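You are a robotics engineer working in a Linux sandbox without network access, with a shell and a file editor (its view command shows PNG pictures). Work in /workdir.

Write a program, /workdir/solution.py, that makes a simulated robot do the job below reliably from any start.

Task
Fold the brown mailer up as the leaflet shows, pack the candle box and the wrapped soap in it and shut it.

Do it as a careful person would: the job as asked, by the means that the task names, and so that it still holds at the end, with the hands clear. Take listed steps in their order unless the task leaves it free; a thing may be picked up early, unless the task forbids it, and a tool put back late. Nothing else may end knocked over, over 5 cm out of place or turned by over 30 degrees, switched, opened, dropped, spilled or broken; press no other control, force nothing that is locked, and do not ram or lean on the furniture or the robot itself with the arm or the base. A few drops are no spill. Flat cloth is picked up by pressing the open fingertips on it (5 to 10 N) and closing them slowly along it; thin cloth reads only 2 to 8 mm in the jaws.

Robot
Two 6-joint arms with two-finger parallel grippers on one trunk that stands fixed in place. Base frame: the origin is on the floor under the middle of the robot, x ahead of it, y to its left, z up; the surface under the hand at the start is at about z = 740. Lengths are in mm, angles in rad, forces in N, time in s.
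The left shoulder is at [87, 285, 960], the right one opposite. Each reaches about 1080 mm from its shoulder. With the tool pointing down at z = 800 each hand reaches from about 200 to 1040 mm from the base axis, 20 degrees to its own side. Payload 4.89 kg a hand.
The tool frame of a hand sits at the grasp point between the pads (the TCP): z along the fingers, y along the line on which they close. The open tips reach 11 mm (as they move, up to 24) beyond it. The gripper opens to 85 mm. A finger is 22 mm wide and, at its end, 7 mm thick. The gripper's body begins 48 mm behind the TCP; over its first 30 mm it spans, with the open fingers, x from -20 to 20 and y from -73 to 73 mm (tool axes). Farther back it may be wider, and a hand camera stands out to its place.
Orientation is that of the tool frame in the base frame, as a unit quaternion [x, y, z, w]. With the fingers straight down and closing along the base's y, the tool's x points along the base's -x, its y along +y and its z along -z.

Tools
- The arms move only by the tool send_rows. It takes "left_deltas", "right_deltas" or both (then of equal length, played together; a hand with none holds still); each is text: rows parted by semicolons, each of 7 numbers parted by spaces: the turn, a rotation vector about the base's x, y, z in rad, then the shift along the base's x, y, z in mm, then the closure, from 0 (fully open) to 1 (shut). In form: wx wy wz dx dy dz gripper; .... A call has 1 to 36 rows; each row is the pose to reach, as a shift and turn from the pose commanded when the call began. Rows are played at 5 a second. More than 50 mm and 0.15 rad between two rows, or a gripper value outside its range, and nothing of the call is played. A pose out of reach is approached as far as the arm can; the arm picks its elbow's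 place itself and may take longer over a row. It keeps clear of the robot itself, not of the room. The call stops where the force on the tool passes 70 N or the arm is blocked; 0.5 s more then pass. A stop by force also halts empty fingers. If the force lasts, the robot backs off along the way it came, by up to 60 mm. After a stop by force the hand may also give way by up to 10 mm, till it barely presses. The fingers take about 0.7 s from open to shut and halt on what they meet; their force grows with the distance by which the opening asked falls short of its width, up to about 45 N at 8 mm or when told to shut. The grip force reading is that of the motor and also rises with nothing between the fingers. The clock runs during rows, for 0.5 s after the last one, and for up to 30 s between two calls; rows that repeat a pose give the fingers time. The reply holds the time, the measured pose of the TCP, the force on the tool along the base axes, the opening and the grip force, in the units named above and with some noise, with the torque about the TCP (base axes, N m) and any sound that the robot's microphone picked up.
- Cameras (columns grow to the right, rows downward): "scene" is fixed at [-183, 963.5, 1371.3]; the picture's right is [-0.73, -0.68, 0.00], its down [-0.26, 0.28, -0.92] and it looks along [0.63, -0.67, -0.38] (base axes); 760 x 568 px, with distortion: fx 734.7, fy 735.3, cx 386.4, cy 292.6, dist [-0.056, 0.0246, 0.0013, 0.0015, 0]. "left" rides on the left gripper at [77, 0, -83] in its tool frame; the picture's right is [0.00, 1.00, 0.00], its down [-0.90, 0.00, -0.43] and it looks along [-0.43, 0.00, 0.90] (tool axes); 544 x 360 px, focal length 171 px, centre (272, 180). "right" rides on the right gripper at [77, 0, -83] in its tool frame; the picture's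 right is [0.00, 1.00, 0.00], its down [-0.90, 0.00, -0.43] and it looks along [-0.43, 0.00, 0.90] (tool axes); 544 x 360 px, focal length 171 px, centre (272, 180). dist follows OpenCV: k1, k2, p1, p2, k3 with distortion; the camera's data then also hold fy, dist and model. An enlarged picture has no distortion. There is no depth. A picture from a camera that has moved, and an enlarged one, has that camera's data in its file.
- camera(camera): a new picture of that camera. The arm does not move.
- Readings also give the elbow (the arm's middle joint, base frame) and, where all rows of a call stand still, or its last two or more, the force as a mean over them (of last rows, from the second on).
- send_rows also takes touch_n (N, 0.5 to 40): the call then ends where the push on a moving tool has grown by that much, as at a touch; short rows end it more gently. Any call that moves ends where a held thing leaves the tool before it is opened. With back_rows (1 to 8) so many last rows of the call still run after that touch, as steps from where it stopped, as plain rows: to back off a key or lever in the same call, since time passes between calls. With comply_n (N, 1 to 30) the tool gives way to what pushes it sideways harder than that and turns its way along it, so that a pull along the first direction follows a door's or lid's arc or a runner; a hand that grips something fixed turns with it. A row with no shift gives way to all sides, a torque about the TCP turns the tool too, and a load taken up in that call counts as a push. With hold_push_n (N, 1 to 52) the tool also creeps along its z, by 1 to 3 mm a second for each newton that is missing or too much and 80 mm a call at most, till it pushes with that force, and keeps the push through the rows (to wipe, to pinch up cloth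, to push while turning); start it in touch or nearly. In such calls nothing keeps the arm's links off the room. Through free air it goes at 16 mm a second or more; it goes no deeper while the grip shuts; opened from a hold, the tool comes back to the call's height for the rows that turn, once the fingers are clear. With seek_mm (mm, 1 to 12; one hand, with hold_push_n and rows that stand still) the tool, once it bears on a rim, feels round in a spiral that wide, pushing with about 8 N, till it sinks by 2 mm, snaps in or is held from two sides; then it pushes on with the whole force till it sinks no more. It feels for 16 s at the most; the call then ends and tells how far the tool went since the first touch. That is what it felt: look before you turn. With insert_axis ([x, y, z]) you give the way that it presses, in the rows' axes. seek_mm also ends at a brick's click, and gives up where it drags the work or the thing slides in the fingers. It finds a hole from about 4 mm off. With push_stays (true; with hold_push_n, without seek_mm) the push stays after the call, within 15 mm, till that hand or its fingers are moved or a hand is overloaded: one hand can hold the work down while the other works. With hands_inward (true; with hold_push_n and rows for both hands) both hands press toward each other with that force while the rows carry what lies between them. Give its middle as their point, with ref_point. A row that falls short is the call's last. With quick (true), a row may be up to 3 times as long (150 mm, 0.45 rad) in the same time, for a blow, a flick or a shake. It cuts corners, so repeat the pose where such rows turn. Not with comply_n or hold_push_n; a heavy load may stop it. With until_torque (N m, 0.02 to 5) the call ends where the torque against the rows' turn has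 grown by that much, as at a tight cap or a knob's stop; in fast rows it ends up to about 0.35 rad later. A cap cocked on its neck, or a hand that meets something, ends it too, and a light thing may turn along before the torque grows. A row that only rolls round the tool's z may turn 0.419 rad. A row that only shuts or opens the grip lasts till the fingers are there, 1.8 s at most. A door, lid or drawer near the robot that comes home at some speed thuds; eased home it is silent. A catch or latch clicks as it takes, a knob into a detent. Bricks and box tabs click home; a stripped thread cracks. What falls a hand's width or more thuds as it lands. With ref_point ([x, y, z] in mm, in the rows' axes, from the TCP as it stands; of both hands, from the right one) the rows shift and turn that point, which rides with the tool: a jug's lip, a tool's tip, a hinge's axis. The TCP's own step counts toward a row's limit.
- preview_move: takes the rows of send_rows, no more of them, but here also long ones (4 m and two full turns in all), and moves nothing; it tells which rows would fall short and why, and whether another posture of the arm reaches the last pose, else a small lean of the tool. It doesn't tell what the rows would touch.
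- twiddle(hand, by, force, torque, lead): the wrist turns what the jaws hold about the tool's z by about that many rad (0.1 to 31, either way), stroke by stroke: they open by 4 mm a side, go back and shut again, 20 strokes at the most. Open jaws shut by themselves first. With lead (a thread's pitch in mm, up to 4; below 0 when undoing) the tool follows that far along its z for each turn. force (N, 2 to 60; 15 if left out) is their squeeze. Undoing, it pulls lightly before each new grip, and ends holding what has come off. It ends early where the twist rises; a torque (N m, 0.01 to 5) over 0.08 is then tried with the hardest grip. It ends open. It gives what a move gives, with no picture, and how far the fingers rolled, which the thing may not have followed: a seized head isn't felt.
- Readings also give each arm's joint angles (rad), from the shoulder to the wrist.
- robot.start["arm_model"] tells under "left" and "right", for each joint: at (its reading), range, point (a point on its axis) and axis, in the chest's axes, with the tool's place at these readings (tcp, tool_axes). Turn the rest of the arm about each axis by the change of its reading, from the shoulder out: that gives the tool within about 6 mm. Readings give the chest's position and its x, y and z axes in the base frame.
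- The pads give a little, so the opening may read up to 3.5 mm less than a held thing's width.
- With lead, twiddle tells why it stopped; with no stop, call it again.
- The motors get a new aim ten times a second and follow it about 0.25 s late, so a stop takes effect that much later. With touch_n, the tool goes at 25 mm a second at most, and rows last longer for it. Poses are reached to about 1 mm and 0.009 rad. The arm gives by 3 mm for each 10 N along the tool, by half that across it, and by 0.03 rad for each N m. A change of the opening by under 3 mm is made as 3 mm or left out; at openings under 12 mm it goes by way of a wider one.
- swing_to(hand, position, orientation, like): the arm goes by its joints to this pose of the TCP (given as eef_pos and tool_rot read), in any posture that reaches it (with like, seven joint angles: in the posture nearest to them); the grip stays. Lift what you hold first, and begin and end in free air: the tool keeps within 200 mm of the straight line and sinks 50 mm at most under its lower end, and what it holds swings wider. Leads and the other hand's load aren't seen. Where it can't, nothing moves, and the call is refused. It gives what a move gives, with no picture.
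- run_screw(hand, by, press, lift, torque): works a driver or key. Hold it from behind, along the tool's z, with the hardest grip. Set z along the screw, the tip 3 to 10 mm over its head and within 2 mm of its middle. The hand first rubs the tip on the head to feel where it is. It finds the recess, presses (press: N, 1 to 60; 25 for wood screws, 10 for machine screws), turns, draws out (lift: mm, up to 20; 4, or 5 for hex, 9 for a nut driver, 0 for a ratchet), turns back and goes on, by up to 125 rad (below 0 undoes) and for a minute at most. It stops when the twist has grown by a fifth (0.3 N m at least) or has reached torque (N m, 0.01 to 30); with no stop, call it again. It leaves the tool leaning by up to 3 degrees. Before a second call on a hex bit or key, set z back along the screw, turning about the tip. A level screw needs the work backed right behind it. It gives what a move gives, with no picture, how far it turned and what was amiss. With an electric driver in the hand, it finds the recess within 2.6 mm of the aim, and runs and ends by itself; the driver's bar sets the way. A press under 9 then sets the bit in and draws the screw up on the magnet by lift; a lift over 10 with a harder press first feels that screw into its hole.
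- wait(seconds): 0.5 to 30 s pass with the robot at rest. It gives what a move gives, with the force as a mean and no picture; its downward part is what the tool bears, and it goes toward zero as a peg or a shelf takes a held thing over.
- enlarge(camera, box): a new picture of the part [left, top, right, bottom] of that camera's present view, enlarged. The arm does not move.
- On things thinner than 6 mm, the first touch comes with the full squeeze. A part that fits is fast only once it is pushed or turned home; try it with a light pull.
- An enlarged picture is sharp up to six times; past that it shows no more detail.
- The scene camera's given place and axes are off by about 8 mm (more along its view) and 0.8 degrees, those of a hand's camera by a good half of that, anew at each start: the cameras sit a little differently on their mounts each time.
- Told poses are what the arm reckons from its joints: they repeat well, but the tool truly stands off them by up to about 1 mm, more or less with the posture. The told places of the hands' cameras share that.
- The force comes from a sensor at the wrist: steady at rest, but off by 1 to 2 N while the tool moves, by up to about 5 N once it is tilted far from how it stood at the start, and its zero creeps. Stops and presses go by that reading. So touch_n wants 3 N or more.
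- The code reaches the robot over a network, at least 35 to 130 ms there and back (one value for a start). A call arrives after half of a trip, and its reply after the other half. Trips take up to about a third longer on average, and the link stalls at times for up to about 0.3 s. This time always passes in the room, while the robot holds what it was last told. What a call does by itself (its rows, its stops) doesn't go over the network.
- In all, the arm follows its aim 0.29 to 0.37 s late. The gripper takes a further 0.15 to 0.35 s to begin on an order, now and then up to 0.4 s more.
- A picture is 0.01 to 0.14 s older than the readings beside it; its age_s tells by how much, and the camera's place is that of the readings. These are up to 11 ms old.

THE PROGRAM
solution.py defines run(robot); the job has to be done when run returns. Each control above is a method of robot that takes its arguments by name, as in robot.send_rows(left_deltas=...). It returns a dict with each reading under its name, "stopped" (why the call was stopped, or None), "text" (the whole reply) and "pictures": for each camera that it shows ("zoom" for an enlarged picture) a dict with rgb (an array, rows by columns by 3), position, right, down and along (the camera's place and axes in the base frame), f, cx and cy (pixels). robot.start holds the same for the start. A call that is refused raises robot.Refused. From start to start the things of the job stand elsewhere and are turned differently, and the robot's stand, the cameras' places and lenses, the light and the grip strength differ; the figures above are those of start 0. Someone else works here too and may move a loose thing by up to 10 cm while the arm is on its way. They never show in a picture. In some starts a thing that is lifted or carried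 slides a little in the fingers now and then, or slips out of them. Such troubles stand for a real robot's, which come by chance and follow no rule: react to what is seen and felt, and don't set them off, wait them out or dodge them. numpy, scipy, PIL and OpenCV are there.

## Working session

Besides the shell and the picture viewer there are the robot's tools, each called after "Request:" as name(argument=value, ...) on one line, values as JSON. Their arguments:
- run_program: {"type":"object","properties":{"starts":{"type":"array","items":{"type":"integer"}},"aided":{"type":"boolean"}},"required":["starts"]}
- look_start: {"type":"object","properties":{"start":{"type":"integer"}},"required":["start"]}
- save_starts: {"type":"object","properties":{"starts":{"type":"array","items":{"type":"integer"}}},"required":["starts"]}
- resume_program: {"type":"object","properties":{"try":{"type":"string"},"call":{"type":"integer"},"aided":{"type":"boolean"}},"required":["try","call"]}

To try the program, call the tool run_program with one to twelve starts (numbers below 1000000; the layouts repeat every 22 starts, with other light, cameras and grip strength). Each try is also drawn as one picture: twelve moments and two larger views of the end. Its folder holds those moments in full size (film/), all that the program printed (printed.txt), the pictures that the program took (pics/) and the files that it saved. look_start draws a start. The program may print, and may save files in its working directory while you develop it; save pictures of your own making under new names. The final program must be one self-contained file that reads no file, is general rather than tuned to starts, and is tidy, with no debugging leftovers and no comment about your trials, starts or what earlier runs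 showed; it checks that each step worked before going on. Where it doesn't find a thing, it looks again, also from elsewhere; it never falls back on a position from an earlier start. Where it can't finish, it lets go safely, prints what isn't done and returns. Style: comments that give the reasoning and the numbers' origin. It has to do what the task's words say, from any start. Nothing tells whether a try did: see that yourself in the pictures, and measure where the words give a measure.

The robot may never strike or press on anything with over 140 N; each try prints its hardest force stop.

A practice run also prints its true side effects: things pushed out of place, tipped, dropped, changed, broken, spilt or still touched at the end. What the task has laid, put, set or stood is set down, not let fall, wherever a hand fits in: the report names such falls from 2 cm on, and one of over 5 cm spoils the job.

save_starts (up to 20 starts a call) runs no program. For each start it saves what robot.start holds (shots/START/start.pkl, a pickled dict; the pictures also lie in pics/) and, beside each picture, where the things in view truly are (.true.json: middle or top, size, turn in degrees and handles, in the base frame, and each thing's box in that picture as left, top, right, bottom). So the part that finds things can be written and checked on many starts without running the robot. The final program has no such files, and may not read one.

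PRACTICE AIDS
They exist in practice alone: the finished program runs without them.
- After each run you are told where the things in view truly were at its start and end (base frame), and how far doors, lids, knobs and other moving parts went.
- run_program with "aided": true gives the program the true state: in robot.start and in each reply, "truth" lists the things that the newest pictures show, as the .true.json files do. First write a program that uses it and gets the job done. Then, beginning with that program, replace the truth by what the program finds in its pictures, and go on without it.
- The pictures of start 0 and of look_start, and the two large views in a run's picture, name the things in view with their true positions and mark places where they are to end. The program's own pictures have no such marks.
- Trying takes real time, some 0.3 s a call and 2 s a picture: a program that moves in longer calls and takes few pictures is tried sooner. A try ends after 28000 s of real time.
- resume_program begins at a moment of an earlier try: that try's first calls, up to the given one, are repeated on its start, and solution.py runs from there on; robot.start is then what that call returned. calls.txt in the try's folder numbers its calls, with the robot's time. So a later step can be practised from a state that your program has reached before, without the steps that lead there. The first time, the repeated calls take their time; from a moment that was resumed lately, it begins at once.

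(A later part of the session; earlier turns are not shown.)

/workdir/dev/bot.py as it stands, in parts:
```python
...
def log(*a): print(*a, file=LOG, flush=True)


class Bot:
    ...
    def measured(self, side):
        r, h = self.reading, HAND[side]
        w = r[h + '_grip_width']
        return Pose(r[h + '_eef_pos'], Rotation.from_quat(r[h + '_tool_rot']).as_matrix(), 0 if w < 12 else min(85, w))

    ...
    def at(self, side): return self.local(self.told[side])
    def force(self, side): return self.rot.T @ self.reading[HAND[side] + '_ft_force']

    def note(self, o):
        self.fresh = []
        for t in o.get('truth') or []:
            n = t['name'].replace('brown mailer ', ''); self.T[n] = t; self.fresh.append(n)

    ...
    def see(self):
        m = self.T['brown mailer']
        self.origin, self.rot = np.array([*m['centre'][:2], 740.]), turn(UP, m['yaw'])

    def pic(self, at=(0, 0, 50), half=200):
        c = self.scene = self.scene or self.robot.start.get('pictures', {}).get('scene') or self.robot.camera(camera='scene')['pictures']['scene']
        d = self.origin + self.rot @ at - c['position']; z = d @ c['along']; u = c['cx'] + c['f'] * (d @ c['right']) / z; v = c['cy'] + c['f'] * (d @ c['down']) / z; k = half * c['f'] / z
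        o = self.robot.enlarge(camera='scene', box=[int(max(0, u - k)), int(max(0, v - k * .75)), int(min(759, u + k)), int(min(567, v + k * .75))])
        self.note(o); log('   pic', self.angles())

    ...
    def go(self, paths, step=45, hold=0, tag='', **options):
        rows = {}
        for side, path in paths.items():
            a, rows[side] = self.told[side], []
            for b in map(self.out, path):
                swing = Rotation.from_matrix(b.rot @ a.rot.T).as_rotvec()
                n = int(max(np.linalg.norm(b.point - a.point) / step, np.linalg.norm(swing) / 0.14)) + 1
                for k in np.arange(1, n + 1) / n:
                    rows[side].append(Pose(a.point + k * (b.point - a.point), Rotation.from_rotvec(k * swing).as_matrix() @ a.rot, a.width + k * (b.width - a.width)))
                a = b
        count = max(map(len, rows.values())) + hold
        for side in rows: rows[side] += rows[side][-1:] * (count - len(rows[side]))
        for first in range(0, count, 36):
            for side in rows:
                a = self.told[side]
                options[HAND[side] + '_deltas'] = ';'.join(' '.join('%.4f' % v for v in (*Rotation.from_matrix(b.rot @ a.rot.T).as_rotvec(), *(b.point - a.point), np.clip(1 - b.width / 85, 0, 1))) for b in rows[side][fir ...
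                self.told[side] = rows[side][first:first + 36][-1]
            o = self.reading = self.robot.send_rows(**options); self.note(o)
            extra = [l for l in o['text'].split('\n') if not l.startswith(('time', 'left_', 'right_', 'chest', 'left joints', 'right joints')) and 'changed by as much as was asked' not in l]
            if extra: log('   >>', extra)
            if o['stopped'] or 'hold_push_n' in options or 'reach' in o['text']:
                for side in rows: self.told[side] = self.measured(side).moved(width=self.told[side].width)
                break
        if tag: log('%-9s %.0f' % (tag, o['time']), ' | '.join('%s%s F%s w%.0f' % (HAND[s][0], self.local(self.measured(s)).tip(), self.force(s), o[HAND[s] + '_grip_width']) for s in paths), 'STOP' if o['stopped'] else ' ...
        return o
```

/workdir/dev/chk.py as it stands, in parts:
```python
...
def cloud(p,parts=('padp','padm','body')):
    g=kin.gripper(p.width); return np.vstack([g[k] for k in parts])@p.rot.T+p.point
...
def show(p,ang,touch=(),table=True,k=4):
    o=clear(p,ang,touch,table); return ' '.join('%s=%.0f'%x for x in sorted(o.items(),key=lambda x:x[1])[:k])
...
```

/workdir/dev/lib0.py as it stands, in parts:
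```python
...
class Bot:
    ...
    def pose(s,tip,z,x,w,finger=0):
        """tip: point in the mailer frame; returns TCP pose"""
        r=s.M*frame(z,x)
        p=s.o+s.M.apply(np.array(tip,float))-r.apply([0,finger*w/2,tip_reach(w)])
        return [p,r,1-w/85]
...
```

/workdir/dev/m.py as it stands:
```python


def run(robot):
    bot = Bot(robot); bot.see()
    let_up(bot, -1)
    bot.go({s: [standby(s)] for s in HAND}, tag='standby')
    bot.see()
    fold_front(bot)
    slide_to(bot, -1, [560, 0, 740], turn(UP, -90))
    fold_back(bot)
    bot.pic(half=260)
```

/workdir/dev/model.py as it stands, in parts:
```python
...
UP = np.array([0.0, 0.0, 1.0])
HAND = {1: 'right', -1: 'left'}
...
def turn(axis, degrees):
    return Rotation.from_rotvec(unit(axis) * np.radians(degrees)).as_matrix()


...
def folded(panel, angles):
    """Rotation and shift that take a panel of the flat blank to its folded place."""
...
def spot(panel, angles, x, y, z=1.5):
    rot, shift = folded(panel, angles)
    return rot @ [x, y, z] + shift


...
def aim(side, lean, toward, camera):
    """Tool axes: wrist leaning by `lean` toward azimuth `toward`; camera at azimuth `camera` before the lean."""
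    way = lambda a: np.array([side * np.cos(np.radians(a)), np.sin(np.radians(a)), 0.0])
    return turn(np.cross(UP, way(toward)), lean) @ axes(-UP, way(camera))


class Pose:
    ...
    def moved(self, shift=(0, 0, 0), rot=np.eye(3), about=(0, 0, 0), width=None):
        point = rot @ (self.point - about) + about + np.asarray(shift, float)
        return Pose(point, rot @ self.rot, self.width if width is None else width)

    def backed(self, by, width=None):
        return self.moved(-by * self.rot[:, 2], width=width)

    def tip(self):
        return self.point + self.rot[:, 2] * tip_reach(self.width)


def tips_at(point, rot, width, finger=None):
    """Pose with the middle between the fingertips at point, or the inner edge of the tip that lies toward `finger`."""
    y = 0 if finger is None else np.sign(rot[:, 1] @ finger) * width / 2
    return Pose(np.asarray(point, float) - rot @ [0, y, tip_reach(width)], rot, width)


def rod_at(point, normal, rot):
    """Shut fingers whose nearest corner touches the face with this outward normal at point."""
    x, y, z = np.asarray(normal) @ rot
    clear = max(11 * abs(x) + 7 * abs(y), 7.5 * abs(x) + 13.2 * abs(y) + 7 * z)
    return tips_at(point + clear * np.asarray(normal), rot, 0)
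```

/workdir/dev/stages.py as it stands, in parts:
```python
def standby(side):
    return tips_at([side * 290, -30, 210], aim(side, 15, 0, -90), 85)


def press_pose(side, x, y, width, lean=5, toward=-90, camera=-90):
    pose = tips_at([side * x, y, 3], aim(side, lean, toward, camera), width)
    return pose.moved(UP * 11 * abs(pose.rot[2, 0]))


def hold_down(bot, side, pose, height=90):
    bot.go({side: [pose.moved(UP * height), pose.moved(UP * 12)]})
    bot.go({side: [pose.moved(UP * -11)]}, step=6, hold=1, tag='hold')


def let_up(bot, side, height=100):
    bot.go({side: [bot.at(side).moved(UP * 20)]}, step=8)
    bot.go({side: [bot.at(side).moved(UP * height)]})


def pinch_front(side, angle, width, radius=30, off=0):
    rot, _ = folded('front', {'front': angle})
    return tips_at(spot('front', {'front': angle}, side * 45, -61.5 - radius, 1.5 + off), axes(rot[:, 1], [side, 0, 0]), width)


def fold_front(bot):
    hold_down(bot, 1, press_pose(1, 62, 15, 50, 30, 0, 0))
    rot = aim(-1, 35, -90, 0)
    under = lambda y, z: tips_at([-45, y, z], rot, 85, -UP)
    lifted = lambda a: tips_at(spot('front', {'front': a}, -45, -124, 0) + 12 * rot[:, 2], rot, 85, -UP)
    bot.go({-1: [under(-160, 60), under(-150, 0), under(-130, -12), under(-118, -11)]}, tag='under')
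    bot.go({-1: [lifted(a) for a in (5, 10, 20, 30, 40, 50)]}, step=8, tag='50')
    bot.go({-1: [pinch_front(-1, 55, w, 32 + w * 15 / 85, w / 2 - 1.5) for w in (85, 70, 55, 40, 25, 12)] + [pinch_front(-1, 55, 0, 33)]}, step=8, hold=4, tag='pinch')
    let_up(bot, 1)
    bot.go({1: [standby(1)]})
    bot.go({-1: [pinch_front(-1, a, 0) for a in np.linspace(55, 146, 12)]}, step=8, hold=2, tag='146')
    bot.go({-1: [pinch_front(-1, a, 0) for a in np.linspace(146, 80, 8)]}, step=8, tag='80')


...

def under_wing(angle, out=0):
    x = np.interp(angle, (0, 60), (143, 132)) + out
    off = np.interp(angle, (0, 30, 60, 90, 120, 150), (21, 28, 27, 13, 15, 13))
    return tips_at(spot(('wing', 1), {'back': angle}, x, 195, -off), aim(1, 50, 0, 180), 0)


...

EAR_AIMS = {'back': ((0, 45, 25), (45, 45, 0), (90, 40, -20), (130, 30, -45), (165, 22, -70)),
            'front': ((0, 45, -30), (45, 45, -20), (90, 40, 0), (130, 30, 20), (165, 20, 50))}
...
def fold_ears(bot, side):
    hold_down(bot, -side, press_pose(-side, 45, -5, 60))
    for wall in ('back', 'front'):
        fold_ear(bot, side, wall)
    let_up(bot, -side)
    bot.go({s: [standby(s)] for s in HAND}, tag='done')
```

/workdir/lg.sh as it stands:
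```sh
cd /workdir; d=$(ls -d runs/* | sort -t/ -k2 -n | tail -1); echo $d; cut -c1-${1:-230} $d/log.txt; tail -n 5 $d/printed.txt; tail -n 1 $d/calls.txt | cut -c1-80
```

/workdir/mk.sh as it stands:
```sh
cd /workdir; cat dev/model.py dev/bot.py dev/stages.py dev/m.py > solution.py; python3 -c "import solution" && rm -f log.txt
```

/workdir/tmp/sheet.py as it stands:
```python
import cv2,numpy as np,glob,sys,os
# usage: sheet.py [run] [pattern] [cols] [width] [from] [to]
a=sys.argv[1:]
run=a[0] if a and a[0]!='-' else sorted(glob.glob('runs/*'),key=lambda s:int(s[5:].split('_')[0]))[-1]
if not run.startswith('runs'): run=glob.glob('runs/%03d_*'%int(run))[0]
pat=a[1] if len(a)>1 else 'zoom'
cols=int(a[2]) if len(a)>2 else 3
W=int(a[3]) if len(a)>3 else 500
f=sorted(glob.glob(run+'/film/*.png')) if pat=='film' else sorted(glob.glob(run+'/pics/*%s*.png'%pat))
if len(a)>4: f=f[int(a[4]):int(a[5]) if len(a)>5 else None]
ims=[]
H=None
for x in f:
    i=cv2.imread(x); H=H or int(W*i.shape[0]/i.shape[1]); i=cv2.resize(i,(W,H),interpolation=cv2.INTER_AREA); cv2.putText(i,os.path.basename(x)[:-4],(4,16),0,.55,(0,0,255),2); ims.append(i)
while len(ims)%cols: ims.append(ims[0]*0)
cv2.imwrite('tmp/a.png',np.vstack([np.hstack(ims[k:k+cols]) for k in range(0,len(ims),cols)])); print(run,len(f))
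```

Request:
resume_program(try="012_start2", call=14, aided=true)

```text
start 2: the program ran to its end; ended at 110 s after 36 calls; force stops 0; side effects: none; picture: runs/016_start2/film.png
truly, at the start (base frame, mm): brown mailer middle [634.0, -88.0, 741.0], turned -100.0 degrees; candle box middle [610.0, 306.0, 749.0], turned 125.0 degrees; brown mailer inside top [638.0, -89.0, 743.0], turned -100.0 degrees; wrapped soap middle [623.0, -494.0, 750.0], turned 11.0 degrees; brown mailer left front ear middle [567.0, 59.0, 741.0], turned to -0.0 degrees (shut 90.0, open 0.0); brown mailer right inner wall middle [597.0, -294.0, 741.0], turned to 0.0 degrees (shut 90.0, open 0.0); brown mailer right wall top middle [603.0, -260.0, 741.0], turned to 0.0 degrees (shut 90.0, open 0.0); brown mailer right front ear middle [520.0, -202.0, 741.0], turned to -0.0 degrees (shut 90.0, open 0.0); brown mailer right outer wall middle [609.0, -226.0, 741.0], turned to 0.0 degrees (shut 90.0, open 0.0); brown mailer left wall top middle [665.0, 84.0, 741.0], turned to 0.0 degrees (shut 90.0, open 0.0); brown mailer left outer wall middle [658.0, 50.0, 741.0], turned to 0.0 degrees (shut 90.0, open 0.0); brown mailer left inner wall middle [671.0, 118.0, 741.0], turned to 0.0 degrees (shut 90.0, open 0.0); brown mailer front wall middle [542.0, -72.0, 741.0], turned to 0.0 degrees (shut 90.0, open 0.0); brown mailer right back ear middle [701.0, -234.0, 741.0], turned to 0.0 degrees (shut 90.0, open 0.0); brown mailer left back ear middle [747.0, 26.0, 741.0], turned to 0.0 degrees (shut 90.0, open 0.0); brown mailer back wall middle [726.0, -104.0, 741.0], turned to -0.0 degrees (shut 90.0, open 0.0)
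truly, at the end (base frame, mm): brown mailer middle [563.0, 5.0, 741.0], turned -89.0 degrees; candle box middle [610.0, 306.0, 749.0], turned 125.0 degrees; brown mailer inside top [567.0, 5.0, 743.0], turned -89.0 degrees; wrapped soap middle [623.0, -494.0, 750.0], turned 11.0 degrees; brown mailer left inner wall middle [559.0, 214.0, 742.0], turned to 0.1 degrees (shut 90.0, open 0.0); brown mailer right inner wall middle [568.0, -204.0, 742.0], turned to -0.0 degrees (shut 90.0, open 0.0); brown mailer left wall top middle [559.0, 180.0, 742.0], turned to -0.1 degrees (shut 90.0, open 0.0); brown mailer left front ear middle [490.0, 136.0, 770.0], turned to -1.0 degrees (shut 90.0, open 0.0); brown mailer right wall top middle [567.0, -170.0, 742.0], turned to -0.0 degrees (shut 90.0, open 0.0); brown mailer right front ear middle [496.0, -129.0, 770.0], turned to -1.1 degrees (shut 90.0, open 0.0); brown mailer left outer wall middle [560.0, 145.0, 742.0], turned to 0.0 degrees (shut 90.0, open 0.0); brown mailer right outer wall middle [566.0, -135.0, 742.0], turned to 0.4 degrees (shut 90.0, open 0.0); brown mailer left back ear middle [652.0, 140.0, 742.0], turned to 1.1 degrees (shut 90.0, open 0.0); brown mailer right back ear middle [658.0, -125.0, 742.0], turned to 0.0 degrees (shut 90.0, open 0.0); brown mailer front wall middle [493.0, 4.0, 772.0], turned to 74.6 degrees (shut 90.0, open 0.0); brown mailer left lid wing middle [746.0, 130.0, 742.0], turned to 1.2 degrees (shut 90.0, open 0.0)
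truly, parts that move: brown mailer left front ear turns from 90 (shut) to 0 (open) degrees: -0 at the start, -10 to -0 on the way, -1 at the end; brown mailer right inner wall turns from 90 (shut) to 0 (open) degrees: 0 at the start, 0 to 0 on the way, -0 at the end; brown mailer right wall top turns from 90 (shut) to 0 (open) degrees: 0 at the start, 0 to 0 on the way, -0 at the end; brown mailer right front ear turns from 90 (shut) to 0 (open) degrees: -0 at the start, -10 to 0.1 on the way, -1.1 at the end; brown mailer right outer wall turns from 90 (shut) to 0 (open) degrees: 0 at the start, 0 to 0.6 on the way, 0.4 at the end; brown mailer left wall top turns from 90 (shut) to 0 (open) degrees: 0 at the start, -0.1 to 1.8 on the way, -0.1 at the end; brown mailer left outer wall turns from 90 (shut) to 0 (open) degrees: 0 at the start, 0 to 2.1 on the way, 0 at the end; brown mailer left inner wall turns from 90 (shut) to 0 (open) degrees: 0 at the start, 0 to 1.5 on the way, 0.1 at the end
```

```bash
sh /workdir/lg.sh
```

```text
runs/016_start2
standby   30 r[290. -30. 210.] F[-0.  0. -0.] w85 | l[-289.  -30.  210.] F[-0. -0. -1.] w85  M[522  -4 741] -97 t0 
hold      35 r[62. 16.  8.] F[ 1. -2. 28.] w51  M[522  -4 741] -97 t0 
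under     39 l[-45. -83.  13.] F[ 3. -0. -2.] w85  M[522  -4 741] -97 t0 
50        42 l[-45. -63.  63.] F[-1. -5. -4.] w85  M[523  -4 741] -97 t0 FW=47
pinch     45 l[-45. -81.  33.] F[ 1. -4.  8.] w3  M[525  -5 741] -98 t0 FW=53
   >> ['stopped in row 3 (right hand): the held thing left the tool; the commanded pose is now the measured one']
146       57 l[-45. -36.  26.] F[-1.  4. 13.] w4  M[516  -2 741] -97 t0 FW=142 LFE=-10 RFE=-10
80        60 l[-44. -67.  41.] F[-1. -3. 11.] w3  M[524  -3 742] -97 t0 FW=79
slid      62 l[-44. -68.  40.] F[ 1. -5. 12.] w3  M[561   0 742] -91 t0 FW=79
rolled    66 l[-51. -68.  62.] F[ 0. -1. -1.] w3 | r[190. 197.   8.] F[-1.  0.  2.] w0  M[561   2 768] -90 t8 FW=77 LOW=2 LWT=2
rod       67 r[140. 197.   9.] F[-0.  0.  1.] w0  M[561   2 768] -90 t8 FW=77 LOW=2 LWT=2
down      68 l[-45. -66.  40.] F[-2. -4. 15.] w3  M[563   2 747] -90 t5 FW=84 RLW=3
open      71 l[-45. -67.  42.] F[ 0. -0.  0.] w40  M[563   3 749] -90 t4 FW=75 RLW=3
hold      78 l[-49. -10.   3.] F[ 1. -1. 13.] w72  M[563   5 741] -89 t0 BW=6 FW=75 L=2 RLW=9
100       82 r[132.  53. 135.] F[-0.  1.  1.] w0  M[563   5 741] -89 t0 FW=75
45        84 r[134. 176.  75.] F[-0.  0.  1.] w0  M[563   5 741] -89 t0 FW=75 RLW=15
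   >> ['stopped in row 3 (left hand): the held thing left the tool; the commanded pose is now the measured one']
hold      92 l[-205.    1.    6.] F[ 1. -4. 24.] w86  M[563   5 742] -89 t0 RLW=15
140       97 r[132. -31.  99.] F[0. 1. 1.] w0  M[563   5 742] -89 t0 FW=75
158       99 r[132. -57.  65.] F[-0.  0.  1.] w0  M[563   5 742] -89 t0 FW=75
   pic M[563   5 742] -89 t0 FW=75
70        104 r[192. 129. 118.] F[-0.  0.  1.] w0  M[563   5 742] -89 t0 FW=75 RLW=15
done      110 r[289. -29. 209.] F[-0.  1. -0.] w85 | l[-290.  -30.  209.] F[-0. -0. -0.] w83  M[563   5 741] -89 t0 FW=75
   pic M[563   5 741] -89 t0 FW=75
50 109.5 s enlarge
```

```bash
cd /workdir; python3 - <<'E'
import re
s=open('dev/bot.py').read()
a=s.index("        for first in range(0, count, 36):"); b=s.index("        if tag: log(")
s=s[:a]+'''        first = 0
        while first < count:
            for side in rows:
                a = self.told[side]
                options[HAND[side] + '_deltas'] = ';'.join(' '.join('%.4f' % v for v in (*Rotation.from_matrix(b.rot @ a.rot.T).as_rotvec(), *(b.point - a.point), np.clip(1 - b.width / 85, 0, 1))) for b in rows[side][first:first + 36])
                self.told[side] = rows[side][first:first + 36][-1]
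            o = self.reading = self.robot.send_rows(**options); self.note(o); first += 36
            extra = [l for l in o['text'].split('\\n') if not l.startswith(('time', 'left_', 'right_', 'chest', 'left joints', 'right joints')) and 'changed by as much as was asked' not in l]
            if extra: log('   >>', extra)
            if o['stopped'] or 'hold_push_n' in options or 'reach' in o['text']:
                for side in rows: self.told[side] = self.measured(side).moved(width=self.told[side].width)
                break
'''+s[b:]
open('dev/bot.py','w').write(s)
s=open('dev/stages.py').read()
s=s.replace("def pinch_front(side, angle, width, radius=30, off=0)","def pinch_front(side, angle, width, radius=33, off=0)").replace("[pinch_front(-1, 55, 0, 33)]","[pinch_front(-1, 55, 0, 34)]").replace("32 + w * 15 / 85","34 + w * 13 / 85")
a=s.index("def under_wing"); b=s.index("EAR_AIMS")
s=s[:a]+'''def behind_lid(angle, out=0):
    x = np.interp(angle, (0, 60, 100, 130), (82, 72, 72, 60)) + out
    y = np.interp(angle, (100, 135), (266, 150))
    off = np.interp(angle, (0, 30, 60, 90, 120, 150), (22, 28, 27, 13, 15, 13))
    return tips_at(spot('lid', {'back': angle}, x, y, -off), aim(1, 50, 0, 180), 0)


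def fold_back(bot):
    grip = bot.at(-1)
    start = behind_lid(9)
    bot.go({-1: [grip.moved(rot=turn((0, -1, 0), 11), about=(-241, 0, 0))], 1: [start.moved((100, 25, 100)), start.moved((60, 25, 0))]}, step=30, tag='rolled')
    bot.go({1: [start.moved((25, 0, 0)), start]}, step=15, tag='rod')
    bot.go({-1: [grip]}, step=8, tag='down')
    bot.go({-1: [grip.moved(width=40)]}, hold=3, tag='open')
    bot.go({-1: [grip.backed(90, 40)]})
    hold_down(bot, -1, press_pose(-1, 50, -10, 70))
    bot.go({1: [behind_lid(a) for a in np.linspace(9, 40, 4)]}, step=20, hold=1, tag='40')
    bot.go({1: [behind_lid(a) for a in np.linspace(40, 100, 8)]}, step=20, hold=1, tag='100')
    bot.go({1: [behind_lid(a) for a in np.linspace(100, 45, 6)]}, step=20, tag='45')
    let_up(bot, -1)
    hold_down(bot, -1, press_pose(-1, 205, 0, 85, 25, 0, 0))
    bot.go({1: [behind_lid(a) for a in np.linspace(45, 140, 16)]}, step=20, hold=1, tag='140')
    bot.go({1: [behind_lid(a) for a in np.linspace(140, 160, 4)]}, step=20, hold=1, tag='160')
    bot.pic()
    bot.go({1: [behind_lid(a) for a in np.linspace(160, 70, 12)] + [behind_lid(70, 80)]}, step=25, tag='70')
    let_up(bot, -1)
    bot.go({s: [standby(s)] for s in HAND}, tag='done')


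'''+s[b:]
open('dev/stages.py','w').write(s)
E
sh mk.sh
```

```text
(no output)
```

Request:
resume_program(try="012_start2", call=14, aided=true)

```text
start 2: the program ran to its end; ended at 118 s after 37 calls; force stops 0; side effects: none; picture: runs/017_start2/film.png
truly, at the start (base frame, mm): brown mailer middle [634.0, -88.0, 741.0], turned -100.0 degrees; candle box middle [610.0, 306.0, 749.0], turned 125.0 degrees; brown mailer inside top [638.0, -89.0, 743.0], turned -100.0 degrees; wrapped soap middle [623.0, -494.0, 750.0], turned 11.0 degrees; brown mailer left front ear middle [567.0, 59.0, 741.0], turned to -0.0 degrees (shut 90.0, open 0.0); brown mailer right inner wall middle [597.0, -294.0, 741.0], turned to 0.0 degrees (shut 90.0, open 0.0); brown mailer right wall top middle [603.0, -260.0, 741.0], turned to 0.0 degrees (shut 90.0, open 0.0); brown mailer right front ear middle [520.0, -202.0, 741.0], turned to -0.0 degrees (shut 90.0, open 0.0); brown mailer right outer wall middle [609.0, -226.0, 741.0], turned to 0.0 degrees (shut 90.0, open 0.0); brown mailer left wall top middle [665.0, 84.0, 741.0], turned to 0.0 degrees (shut 90.0, open 0.0); brown mailer left outer wall middle [658.0, 50.0, 741.0], turned to 0.0 degrees (shut 90.0, open 0.0); brown mailer left inner wall middle [671.0, 118.0, 741.0], turned to 0.0 degrees (shut 90.0, open 0.0); brown mailer front wall middle [542.0, -72.0, 741.0], turned to 0.0 degrees (shut 90.0, open 0.0); brown mailer right back ear middle [701.0, -234.0, 741.0], turned to 0.0 degrees (shut 90.0, open 0.0); brown mailer left back ear middle [747.0, 26.0, 741.0], turned to 0.0 degrees (shut 90.0, open 0.0); brown mailer back wall middle [726.0, -104.0, 741.0], turned to -0.0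 degrees (shut 90.0, open 0.0)
truly, at the end (base frame, mm): brown mailer middle [611.0, 33.0, 741.0], turned -74.0 degrees; candle box middle [611.0, 307.0, 749.0], turned 125.0 degrees; brown mailer inside top [615.0, 34.0, 743.0], turned -74.0 degrees; wrapped soap middle [623.0, -494.0, 750.0], turned 11.0 degrees; brown mailer left lid wing middle [644.0, 167.0, 864.0], turned to 0.9 degrees (shut 90.0, open 0.0); brown mailer left inner wall middle [555.0, 234.0, 742.0], turned to 0.2 degrees (shut 90.0, open 0.0); brown mailer left wall top middle [564.0, 201.0, 742.0], turned to -0.2 degrees (shut 90.0, open 0.0); brown mailer left back ear middle [642.0, 178.0, 771.0], turned to -2.5 degrees (shut 90.0, open 0.0); brown mailer left front ear middle [500.0, 139.0, 767.0], turned to -1.0 degrees (shut 90.0, open 0.0); brown mailer left outer wall middle [574.0, 167.0, 742.0], turned to 0.0 degrees (shut 90.0, open 0.0); brown mailer right front ear middle [571.0, -116.0, 767.0], turned to -1.1 degrees (shut 90.0, open 0.0); brown mailer tuck flap middle [669.0, 49.0, 951.0], turned to -0.8 degrees (shut 90.0, open 0.0); brown mailer right inner wall middle [667.0, -169.0, 742.0], turned to 0.0 degrees (shut 90.0, open 0.0); brown mailer right wall top middle [658.0, -136.0, 742.0], turned to 0.0 degrees (shut 90.0, open 0.0); brown mailer lid middle [677.0, 51.0, 863.0], turned to 16.3 degrees (shut 90.0, open 0.0); brown mailer right lid wing middle [708.0, -65.0, 864.0], turned to 2.0 degrees (shut 90.0, open 0.0)
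truly, parts that move: brown mailer left front ear turns from 90 (shut) to 0 (open) degrees: -0 at the start, -9.7 to -0 on the way, -1 at the end; brown mailer right inner wall turns from 90 (shut) to 0 (open) degrees: 0 at the start, 0 to 0 on the way, 0 at the end; brown mailer right wall top turns from 90 (shut) to 0 (open) degrees: 0 at the start, 0 to 0 on the way, 0 at the end; brown mailer right front ear turns from 90 (shut) to 0 (open) degrees: -0 at the start, -9.7 to 0.1 on the way, -1.1 at the end; brown mailer right outer wall turns from 90 (shut) to 0 (open) degrees: 0 at the start, 0 to 0.4 on the way, 0.1 at the end; brown mailer left wall top turns from 90 (shut) to 0 (open) degrees: 0 at the start, -0.2 to 2.4 on the way, -0.2 at the end; brown mailer left outer wall turns from 90 (shut) to 0 (open) degrees: 0 at the start, 0 to 2.1 on the way, 0 at the end; brown mailer left inner wall turns from 90 (shut) to 0 (open) degrees: 0 at the start, 0 to 2 on the way, 0.2 at the end
```

```bash
sh /workdir/lg.sh; cd /workdir; python3 tmp/sheet.py - zoom 2 700
```

```text
runs/017_start2
standby   30 r[290. -31. 210.] F[-0.  0. -0.] w85 | l[-290.  -30.  210.] F[ 1. -0. -1.] w85  M[522  -4 741] -97 t0 
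hold      36 r[62. 16.  7.] F[-3. -2. 21.] w62  M[522  -5 741] -97 t0 
under     40 l[-45. -83.  14.] F[ 2. -1. -2.] w85  M[523  -5 741] -97 t0 
50        43 l[-45. -63.  63.] F[-0. -5. -3.] w85  M[523  -5 741] -98 t0 FW=47
pinch     46 l[-45. -82.  33.] F[ 1. -4.  6.] w3  M[525  -5 741] -98 t0 FW=54
   >> ['stopped in row 3 (right hand): the held thing left the tool; the commanded pose is now the measured one']
146       58 l[-44. -34.  26.] F[-2.  0. 10.] w4  M[518  -3 741] -97 t0 FW=142 LFE=-10 RFE=-10
80        62 l[-44. -68.  41.] F[-0. -0.  6.] w3  M[524  -3 742] -97 t0 FW=79
slid      63 l[-44. -68.  41.] F[-0. -4. 10.] w3  M[561   1 742] -90 t0 FW=79
rolled    67 l[-54. -68.  74.] F[ 0. -0. -1.] w3 | r[141. 292.   9.] F[0. 0. 2.] w0  M[561   3 781] -90 t11 FW=76 LIW=2 LOW=2 LWT=2
rod       69 r[ 83. 268.  10.] F[7. 7. 1.] w0  M[558  10 776] -88 t11 FW=78 LIW=2 LOW=2 LWT=2 L=2 RLW=4
down      70 l[-44. -67.  41.] F[-0. -2.  6.] w3  M[563   2 744] -89 t3 BW=2 FW=82 L=2 RLW=2
open      73 l[-44. -67.  43.] F[ 0. -0. -0.] w40  M[563   2 744] -89 t3 BW=2 FW=75 L=2 RLW=2
hold      81 l[-48. -10.   3.] F[ 0. -3. 14.] w70  M[563   2 741] -89 t0 BW=5 FW=75 L=4 RLW=2
40        83 r[ 75. 237. 110.] F[ 1.  0. -2.] w0  M[566   4 742] -87 t0 BW=31 FW=75 L=11 RLW=2
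100       87 r[ 72.  41. 206.] F[-0.  2.  1.] w0  M[567   6 741] -86 t0 BW=97 FW=75 L=9 RLW=2
45        90 r[ 74. 227. 126.] F[-1.  0.  1.] w0  M[567   6 741] -86 t0 BW=43 FW=75 RLW=2
hold      98 l[-204.   -1.    6.] F[-0. -3. 16.] w86  M[566   6 742] -86 t0 BW=42 FW=75 RLW=2
140       105 r[60.  3. 71.] F[1. 1. 5.] w0  M[615  35 742] -73 t0 FW=68 LBE=-5 L=31 RLW=2
160       107 r[ 61. -14.  52.] F[ 3.  7. 17.] w0  M[611  33 742] -74 t0 FW=39 LBE=-13 L=34 RLW=2
   pic M[611  33 742] -74 t0 FW=38 LBE=-14 L=34 RLW=2
70        112 r[152. 153. 186.] F[-0. -0.  1.] w0  M[611  33 742] -74 t0 BW=79 FW=57 LBE=-2 RBE=-2 RLW=2
   >> ['stopped in row 3 (left hand): the held thing left the tool; the commanded pose is now the measured one']
done      118 r[290. -30. 210.] F[-0.  0.  0.] w85 | l[-290.  -30.  210.] F[-1. -0. -1.] w85  M[611  33 741] -74 t0 LBE=-2 L=16 RLW=2
   pic M[611  33 741] -74 t0 LBE=-2 L=16 RLW=2
51 117.8 s enlarge
runs/017_start2 2
```

View /workdir/tmp/a.png

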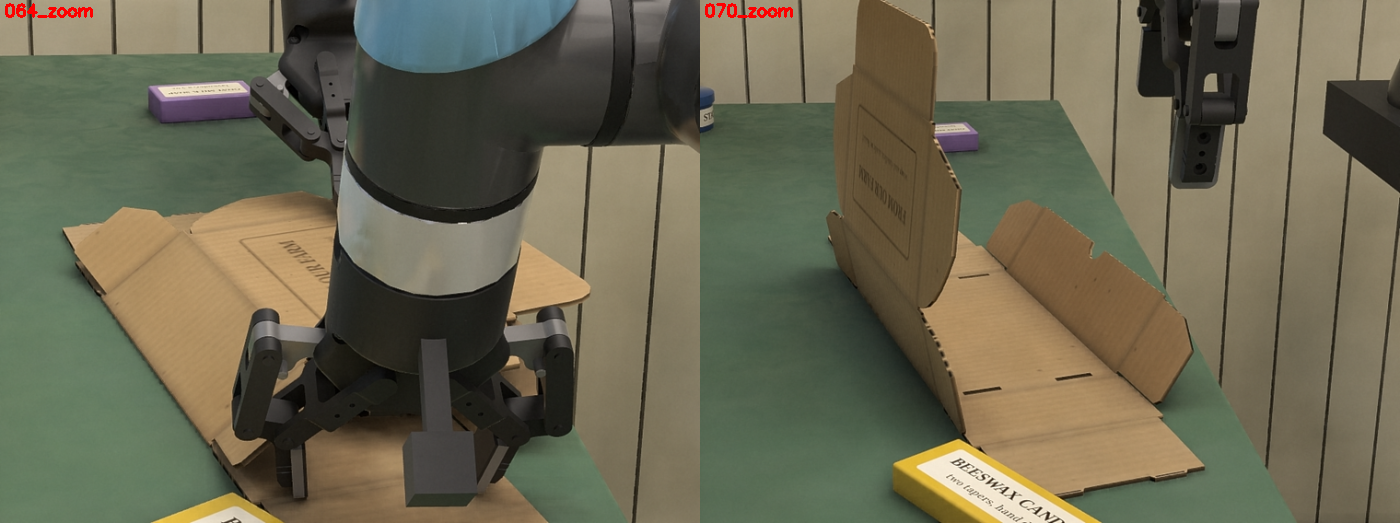

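```bash
cd /workdir; cat > tmp/t.py <<'E'
import sys; sys.path.insert(0,'dev')
from chk import *
import itertools
roll=turn((0,-1,0),10); sag=turn((1,0,0),-3.2)
def toblank(p):
    p=p.moved(rot=roll.T,about=(-241,0,0)); return p.moved(rot=sag.T,about=(0,-61.5,1.5))
for lean,tw,cam,w in itertools.product((40,50),(0,15),(180,-90),(0,)):
  for x,y in ((82,266),(80,272)):
    rot=aim(1,lean,tw,cam); p=tips_at([x,y,0],rot,w); p=p.moved(UP*(1.5-cloud(p,('padp','padm'))[:,2].min()))
    print(lean,tw,cam,x,y,'tipz %.0f'%p.tip()[2],'table %.0f'%cloud(p,('body',))[:,2].min(),show(toblank(p),{'front':80},table=False,k=3))
for lean,tw,cam in ((35,0,-90),(45,0,-90),(45,10,-90)):
    rot=aim(1,lean,tw,cam); p=tips_at([78,266,0],rot,85,-UP); p=p.moved(UP*(1.5-cloud(p,('padp','padm'))[:,2].min()))
    print('open',lean,tw,cam,'table %.0f'%cloud(p,('body',))[:,2].min(),show(toblank(p),{'front':80},table=False,k=3))
E
python3 tmp/t.py
```

```text
40 0 180 82 266 tipz 9 table 27 wingR=1 tuck=3 lid=7
40 0 180 80 272 tipz 9 table 27 tuck=1 wingR=4 lid=8
40 0 -90 82 266 tipz 6 table 21 tuck=2 lid=5 wingR=12
40 0 -90 80 272 tipz 6 table 21 tuck=1 lid=9 wingR=16
40 15 180 82 266 tipz 9 table 26 tuck=2 wingR=13 lid=14
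40 15 180 80 272 tipz 9 table 26 tuck=1 lid=15 wingR=18
40 15 -90 82 266 tipz 8 table 22 tuck=0 lid=12 wingR=20
40 15 -90 80 272 tipz 8 table 22 tuck=-1 lid=17 wingR=25
50 0 180 82 266 tipz 10 table 21 wingR=-1 tuck=6 lid=13
50 0 180 80 272 tipz 10 table 21 wingR=1 tuck=5 lid=12
50 0 -90 82 266 tipz 7 table 13 tuck=6 lid=11 wingR=14
50 0 -90 80 272 tipz 7 table 13 tuck=5 lid=12 wingR=15
50 15 180 82 266 tipz 11 table 20 tuck=5 wingR=15 lid=17
50 15 180 80 272 tipz 11 table 20 tuck=4 lid=20 wingR=20
50 15 -90 82 266 tipz 9 table 13 tuck=4 lid=17 wingR=23
50 15 -90 80 272 tipz 9 table 13 tuck=3 lid=21 wingR=28
open 35 0 -90 table 26 tuck=9 lid=10 wingR=14
open 45 0 -90 table 17 tuck=15 lid=16 wingR=16
open 45 10 -90 table 17 tuck=14 lid=18 wingR=22
```

```bash
cd /workdir; python3 - <<'E'
s=open('dev/stages.py').read()
a=s.index("def behind_lid"); b=s.index("EAR_AIMS")
s=s[:a]+'''def behind_lid(angle):
    off = np.interp(angle, (0, 35, 60, 90, 120, 150), (15.5, 19, 17, 11, 12, 10))
    return tips_at(spot('lid', {'back': angle}, 76, 267, -off), aim(1, 45, 0, -90), 85, -UP)


def fold_back(bot):
    grip = bot.at(-1)
    start = behind_lid(6.8)
    bot.go({-1: [grip.moved(rot=turn((0, -1, 0), 10), about=(-241, 0, 0))], 1: [start.moved((60, 15, 100)), start.moved((45, 15, 0))]}, step=30, tag='rolled')
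    bot.go({1: [start.moved((20, 0, 0)), start]}, step=15, tag='rod')
    bot.go({-1: [grip]}, step=8, tag='down')
    bot.go({-1: [grip.moved(width=40)]}, hold=3, tag='open')
    bot.go({-1: [grip.backed(90, 40)]})
    hold_down(bot, -1, press_pose(-1, 50, -10, 70))
    bot.go({1: [behind_lid(a) for a in np.linspace(7, 40, 4)]}, step=20, hold=1, tag='40')
    bot.go({1: [behind_lid(a) for a in np.linspace(40, 100, 8)]}, step=20, hold=1, tag='100')
    bot.go({1: [behind_lid(a) for a in np.linspace(100, 42, 6)]}, step=20, tag='42')
    let_up(bot, -1)
    hold_down(bot, -1, press_pose(-1, 205, 0, 85, 25, 0, 0))
    bot.go({1: [behind_lid(a) for a in np.linspace(42, 130, 10)]}, step=20, hold=1, tag='130')
    bot.go({1: [behind_lid(a) for a in np.linspace(130, 152, 4)]}, step=20, hold=5, tag='152')
    bot.go({1: [behind_lid(a) for a in np.linspace(152, 65, 10)] + [behind_lid(65).moved((60, 0, 40))]}, step=25, tag='65')
    let_up(bot, -1)
    bot.go({s: [standby(s)] for s in HAND}, tag='done')


'''+s[b:]
s=s.replace('''    bot.go({side: [pose.moved(UP * height), pose.moved(UP * 12)]})
    bot.go({side: [pose.moved(UP * -11)]}, step=6, hold=1, tag='hold')''','''    bot.go({side: [pose.moved(UP * height), pose.moved(UP * 12), pose.moved(UP * 3)]})
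    bot.go({side: [pose]}, hold=9, hold_push_n=32, push_stays=True, insert_axis=[0, 0, -1], tag='hold')''')
open('dev/stages.py','w').write(s)
s=open('dev/bot.py').read()
s=s.replace("for s in paths), 'STOP'","for s in paths), *['(%.0f)' % self.force(s)[2] for s in HAND if s not in paths], 'STOP'")
open('dev/bot.py','w').write(s)
s=open('dev/m.py').read()
s=s.replace("    bot.pic(half=260)\n","    bot.pic(half=260); bot.see()\n    fold_ears(bot, 1); bot.pic(half=200); bot.see()\n    fold_ears(bot, -1); bot.pic(half=200)\n")
open('dev/m.py','w').write(s)
E
sh mk.sh
```

```text
(no output)
```

Request:
resume_program(try="012_start2", call=14, aided=true)

```text
start 2: the program ran to its end; ended at 194 s after 64 calls; force stops 0; side effects: none; picture: runs/018_start2/film.png
truly, at the start (base frame, mm): brown mailer middle [634.0, -88.0, 741.0], turned -100.0 degrees; candle box middle [610.0, 306.0, 749.0], turned 125.0 degrees; brown mailer inside top [638.0, -89.0, 743.0], turned -100.0 degrees; wrapped soap middle [623.0, -494.0, 750.0], turned 11.0 degrees; brown mailer left front ear middle [567.0, 59.0, 741.0], turned to -0.0 degrees (shut 90.0, open 0.0); brown mailer right inner wall middle [597.0, -294.0, 741.0], turned to 0.0 degrees (shut 90.0, open 0.0); brown mailer right wall top middle [603.0, -260.0, 741.0], turned to 0.0 degrees (shut 90.0, open 0.0); brown mailer right front ear middle [520.0, -202.0, 741.0], turned to -0.0 degrees (shut 90.0, open 0.0); brown mailer right outer wall middle [609.0, -226.0, 741.0], turned to 0.0 degrees (shut 90.0, open 0.0); brown mailer left wall top middle [665.0, 84.0, 741.0], turned to 0.0 degrees (shut 90.0, open 0.0); brown mailer left outer wall middle [658.0, 50.0, 741.0], turned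 to 0.0 degrees (shut 90.0, open 0.0); brown mailer left inner wall middle [671.0, 118.0, 741.0], turned to 0.0 degrees (shut 90.0, open 0.0); brown mailer front wall middle [542.0, -72.0, 741.0], turned to 0.0 degrees (shut 90.0, open 0.0); brown mailer right back ear middle [701.0, -234.0, 741.0], turned to 0.0 degrees (shut 90.0, open 0.0); brown mailer left back ear middle [747.0, 26.0, 741.0], turned to 0.0 degrees (shut 90.0, open 0.0); brown mailer back wall middle [726.0, -104.0, 741.0], turned to -0.0 degrees (shut 90.0, open 0.0)
truly, at the end (base frame, mm): brown mailer middle [532.0, 40.0, 742.0], turned -101.0 degrees; candle box middle [625.0, 318.0, 749.0], turned 140.0 degrees; brown mailer inside top [536.0, 40.0, 743.0], turned -101.0 degrees; wrapped soap middle [623.0, -494.0, 750.0], turned 11.0 degrees; brown mailer right inner wall middle [494.0, -165.0, 742.0], turned to 0.0 degrees (shut 90.0, open 0.0); brown mailer left inner wall middle [571.0, 246.0, 742.0], turned to 0.3 degrees (shut 90.0, open 0.0); brown mailer right front ear middle [433.0, -76.0, 768.0], turned to -1.0 degrees (shut 90.0, open 0.0); brown mailer right wall top middle [500.0, -131.0, 742.0], turned to 0.0 degrees (shut 90.0, open 0.0); brown mailer left wall top middle [564.0, 212.0, 742.0], turned to 0.1 degrees (shut 90.0, open 0.0); brown mailer left front ear middle [502.0, 162.0, 780.0], turned to 70.6 degrees (shut 90.0, open 0.0); brown mailer right outer wall middle [506.0, -97.0, 742.0], turned to 0.1 degrees (shut 90.0, open 0.0); brown mailer left lid wing middle [698.0, 132.0, 831.0], turned to 1.1 degrees (shut 90.0, open 0.0); brown mailer left outer wall middle [558.0, 178.0, 742.0], turned to 0.2 degrees (shut 90.0, open 0.0); brown mailer left back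 ear middle [639.0, 155.0, 761.0], turned to -1.5 degrees (shut 90.0, open 0.0); brown mailer right back ear middle [590.0, -105.0, 762.0], turned to -1.4 degrees (shut 90.0, open 0.0); brown mailer right lid wing middle [654.0, -105.0, 831.0], turned to 0.0 degrees (shut 90.0, open 0.0)
truly, parts that move: brown mailer left front ear turns from 90 (shut) to 0 (open) degrees: -0 at the start, -9.3 to 136.9 on the way, 70.6 at the end; brown mailer right inner wall turns from 90 (shut) to 0 (open) degrees: 0 at the start, 0 to 0.1 on the way, 0 at the end; brown mailer right wall top turns from 90 (shut) to 0 (open) degrees: 0 at the start, 0 to 0.1 on the way, 0 at the end; brown mailer right front ear turns from 90 (shut) to 0 (open) degrees: -0 at the start, -9.3 to 0.1 on the way, -1 at the end; brown mailer right outer wall turns from 90 (shut) to 0 (open) degrees: 0 at the start, -1.2 to 0.8 on the way, 0.1 at the end; brown mailer left wall top turns from 90 (shut) to 0 (open) degrees: 0 at the start, -0.3 to 3.6 on the way, 0.1 at the end; brown mailer left outer wall turns from 90 (shut) to 0 (open) degrees: 0 at the start, 0 to 2.1 on the way, 0.2 at the end; brown mailer left inner wall turns from 90 (shut) to 0 (open) degrees: 0 at the start, 0 to 1.8 on the way, 0.3 at the end
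```

```bash
sh /workdir/lg.sh; cd /workdir; python3 tmp/sheet.py - zoom 3 520
```

```text
runs/018_start2
standby   30 r[290. -31. 210.] F[-0.  0. -0.] w85 | l[-290.  -30.  210.] F[ 1. -0. -1.] w85  M[522  -4 741] -97 t0 
hold      37 r[62. 16.  8.] F[-1. -3. 31.] w52 (-1)  M[522  -5 741] -97 t0 
under     41 l[-44. -83.  14.] F[ 2. -1. -2.] w85 (33)  M[522  -5 741] -97 t0 
50        44 l[-45. -63.  63.] F[-1. -4. -4.] w85 (32)  M[523  -5 741] -98 t0 FW=47
pinch     47 l[-45. -83.  34.] F[ 1. -6.  7.] w3 (31)  M[524  -5 741] -98 t0 FW=54
   >> ['stopped in row 3 (right hand): the held thing left the tool; the commanded pose is now the measured one']
146       59 l[-45. -35.  27.] F[-1.  1.  9.] w4 (-0)  M[517  -3 742] -97 t0 FW=142 LFE=-9 RFE=-9
80        62 l[-44. -69.  42.] F[ 0. -2.  8.] w3 (-0)  M[523  -4 742] -97 t0 FW=79
slid      64 l[-45. -70.  42.] F[ 1. -4.  9.] w3 (0)  M[560   0 742] -90 t0 FW=79
rolled    68 l[-53. -68.  72.] F[ 1. -1. -2.] w3 | r[ 90. 282.  38.] F[0. 0. 1.] w85  M[561   2 777] -90 t10 FW=76 LOW=2
rod       70 r[ 46. 268.  38.] F[0. 0. 0.] w85 (-2)  M[561   2 777] -90 t10 FW=76 LOW=2
down      72 l[-45. -68.  42.] F[-2. -2.  7.] w3 (-0)  M[562   1 744] -90 t3 FW=81
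open      74 l[-45. -68.  43.] F[ 0. -0. -1.] w40 (0)  M[562   1 744] -90 t2 FW=75
hold      82 l[-48. -11.   3.] F[ 1. -8. 33.] w74 (0)  M[562   3 741] -88 t0 BW=3 FW=74 L=2
40        84 r[ 46. 231. 149.] F[ 2.  1. -1.] w85 (33)  M[563   4 741] -88 t0 BW=31 FW=74 L=11
100       89 r[ 46.  38. 236.] F[-0.  1.  1.] w85 (33)  M[563   4 741] -88 t0 BW=95 FW=74 L=10
42        93 r[ 46. 227. 154.] F[0. 0. 1.] w85 (33)  M[563   4 741] -88 t0 BW=43 FW=74
   >> ['stopped in row 3 (left hand): the held thing left the tool; the commanded pose is now the measured one']
hold      101 l[-205.   -0.    6.] F[ 1. -7. 32.] w86 (1)  M[563   4 742] -88 t0 BW=43 FW=74
130       106 r[ 47. -61. 197.] F[0. 1. 1.] w85 (32)  M[563   4 753] -88 t4 FW=74 LBE=-2 LWT=2 L=7
152       109 r[  48. -114.  139.] F[5. 3. 2.] w85 (31)  M[561   5 762] -89 t7 FW=74 LBE=-7 LIW=2 LOW=2 LWT=4 L=24
65        114 r[107. 163. 250.] F[-0.  0.  1.] w85 (31)  M[561   4 742] -89 t0 BW=53 FW=74 L=7
done      121 r[290. -31. 210.] F[-0.  0. -0.] w85 | l[-291.  -31.  198.] F[-1. -0. -1.] w85  M[561   4 741] -89 t0 
   pic M[561   4 741] -89 t0 
hold      126 l[-45.  -5.   3.] F[-2. -7. 32.] w62 (-0)  M[561   3 741] -89 t0 BW=53 FW=74 L=7
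back ear  128 r[156. 100.  30.] F[21. 16. 19.] w0 (32)  M[560   8 741] -89 t0 BW=49 FW=74 L=7 RBE=-5
  90      133 r[113.  20.  23.] F[-0.  0.  2.] w0 (31)  M[539  45 741] -105 t0 BW=35 FW=73 L=7 RBE=-3
  165     137 r[68. 42. 26.] F[ 1. -1.  0.] w0 (32)  M[539  45 741] -105 t0 BW=33 FW=73 L=7 RBE=-2
  off     140 r[207.  17. 104.] F[-0.  0. -0.] w0 (31)  M[539  44 741] -104 t0 BW=44 FW=73 L=8
front ear 142 r[148. -93.  21.] F[-0.  0.  1.] w0 (31)  M[539  44 741] -104 t0 BW=44 FW=73 L=8
  90      146 r[112. -21.  23.] F[ 0. -0.  0.] w0 (32)  M[539  44 741] -104 t0 BW=44 FW=73 L=8
  165     149 r[ 68. -43.  26.] F[0. 0. 0.] w0 (31)  M[539  44 741] -104 t0 BW=44 FW=73 L=8
  off     152 r[206. -43. 104.] F[-0.  0.  0.] w0 (32)  M[539  44 741] -104 t0 BW=44 FW=73 L=8
   >> ['stopped in row 3 (left hand): the held thing left the tool; the commanded pose is now the measured one']
done      157 r[290. -30. 209.] F[-0.  1.  0.] w85 | l[-290.  -30.  210.] F[-0. -1. -2.] w85  M[539  44 741] -104 t0 FW=73
   pic M[539  44 741] -104 t0 FW=73
hold      164 r[45. -5.  4.] F[ 4. -3. 32.] w62 (-1)  M[539  44 741] -104 t0 BW=44 FW=73 L=8
back ear  166 l[-155.  100.   28.] F[-21.  16.  14.] w0 (33)  M[537  41 741] -104 t0 BW=39 FW=73 LBE=-4
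  90      171 l[-113.   20.   24.] F[-2. -1. -3.] w0 (32)  M[530  39 741] -101 t0 BW=42 FW=73
  165     174 l[-67.  43.  25.] F[ 0. -1. -2.] w0 (32)  M[530  39 741] -101 t0 BW=42 FW=73 L=7
  off     178 l[-207.   18.  104.] F[-2. -1. -3.] w0 (31)  M[530  39 741] -101 t0 BW=42 FW=73
front ear 180 l[-151.  -93.   23.] F[-14.  -5.   4.] w0 (31)  M[531  39 741] -101 t0 BW=42 FW=73 L=7
  90      184 l[-112.  -20.   23.] F[-3. -1. -2.] w0 (31)  M[531  39 741] -101 t0 BW=42 FW=74 LFE=80
  165     187 l[-68. -42.  26.] F[-2.  1.  0.] w0 (31)  M[531  39 741] -100 t0 BW=42 FW=63 LFE=137 L=7
  off     190 l[-205.  -43.  104.] F[-1. -1. -2.] w0 (31)  M[531  39 741] -100 t0 BW=42 FW=63 LFE=71 L=7
   >> ['stopped in row 3 (right hand): the held thing left the tool; the commanded pose is now the measured one']
done      194 r[290. -31. 210.] F[-0.  0. -1.] w85 | l[-290.  -30.  210.] F[-1. -1. -1.] w85  M[532  40 742] -101 t0 LFE=71
   pic M[532  40 742] -101 t0 LFE=71
78 194.4 s enlarge
runs/018_start2 3
```

View /workdir/tmp/a.png

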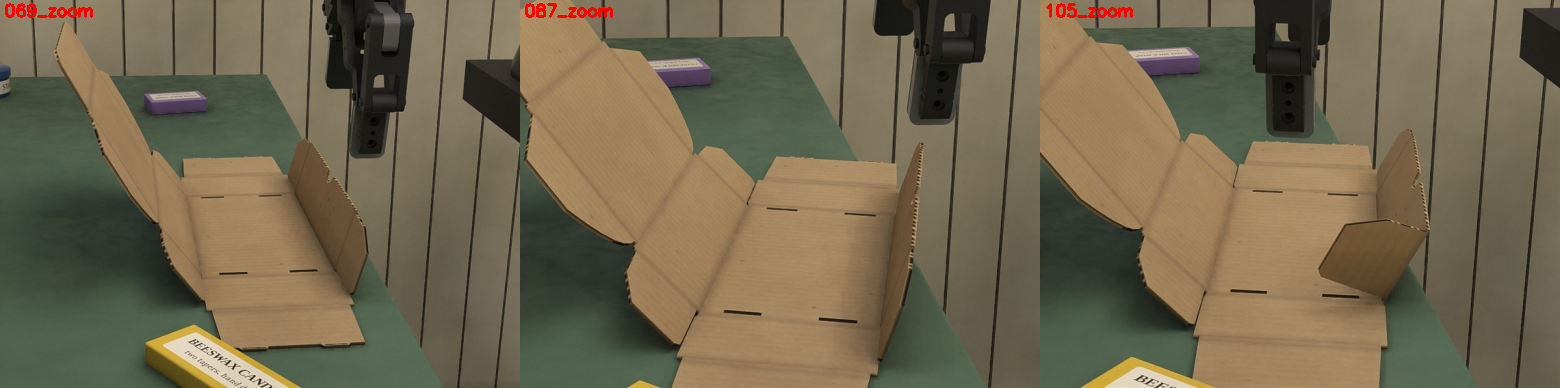

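```bash
cd /workdir; cut -c1-70 runs/018_start2/calls.txt | sed -n 14,30p | tr '\n' '|'; cat > dev/m.py <<'E'


def on_front(angle, gap=0):
    rot, _ = folded('front', {'front': angle})
    return rod_at(spot('front', {'front': angle}, -45, -112, -gap), -rot[:, 2], aim(-1, np.interp(angle, (60, 140), (40, 20)), -70, 0))


def run(robot):
    bot = Bot(robot); bot.see()
    grip = bot.at(-1)
    bot.go({-1: [grip.moved(width=40)]}, hold=3, tag='open')
    bot.go({-1: [grip.backed(90, 40)]})
    bot.see()
    hold_down(bot, 1, press_pose(1, 60, 28, 50, 8, 0, -90))
    p = on_front(75, 15)
    bot.go({-1: [p.moved((0, -20, 100)), p]}, tag='rod')
    last = 75
    for a in (100, 125, 140, 150, 160, 170, 178):
        bot.go({-1: [on_front(k) for k in np.linspace(last, a, 4)]}, step=6, hold=3, tag='to %d' % a); last = a
    bot.pic(half=150)
    bot.go({-1: [on_front(k) for k in np.linspace(last, 75, 10)] + [p]}, step=10, hold=3, tag='off')
    bot.go({-1: [p]}, hold=30, tag='wait')
    bot.pic(half=150)
E
sh mk.sh
```

```text
14 24.2 s send_rows|15 25.5 s send_rows|16 26.8 s send_rows|17 30.1 s send_rows|18 33.8 s send_rows|19 37.2 s send_rows|20 41.3 s send_rows|21 44.0 s send_rows|22 47.0 s send_rows|23 48.8 s send_rows|24 50.0 s send_rows|25 53.1 s send_rows|26 58.8 s send_rows|27 62.5 s send_rows|28 63.8 s send_rows|29 68.3 s send_rows|30 69.8 s send_rows|
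```

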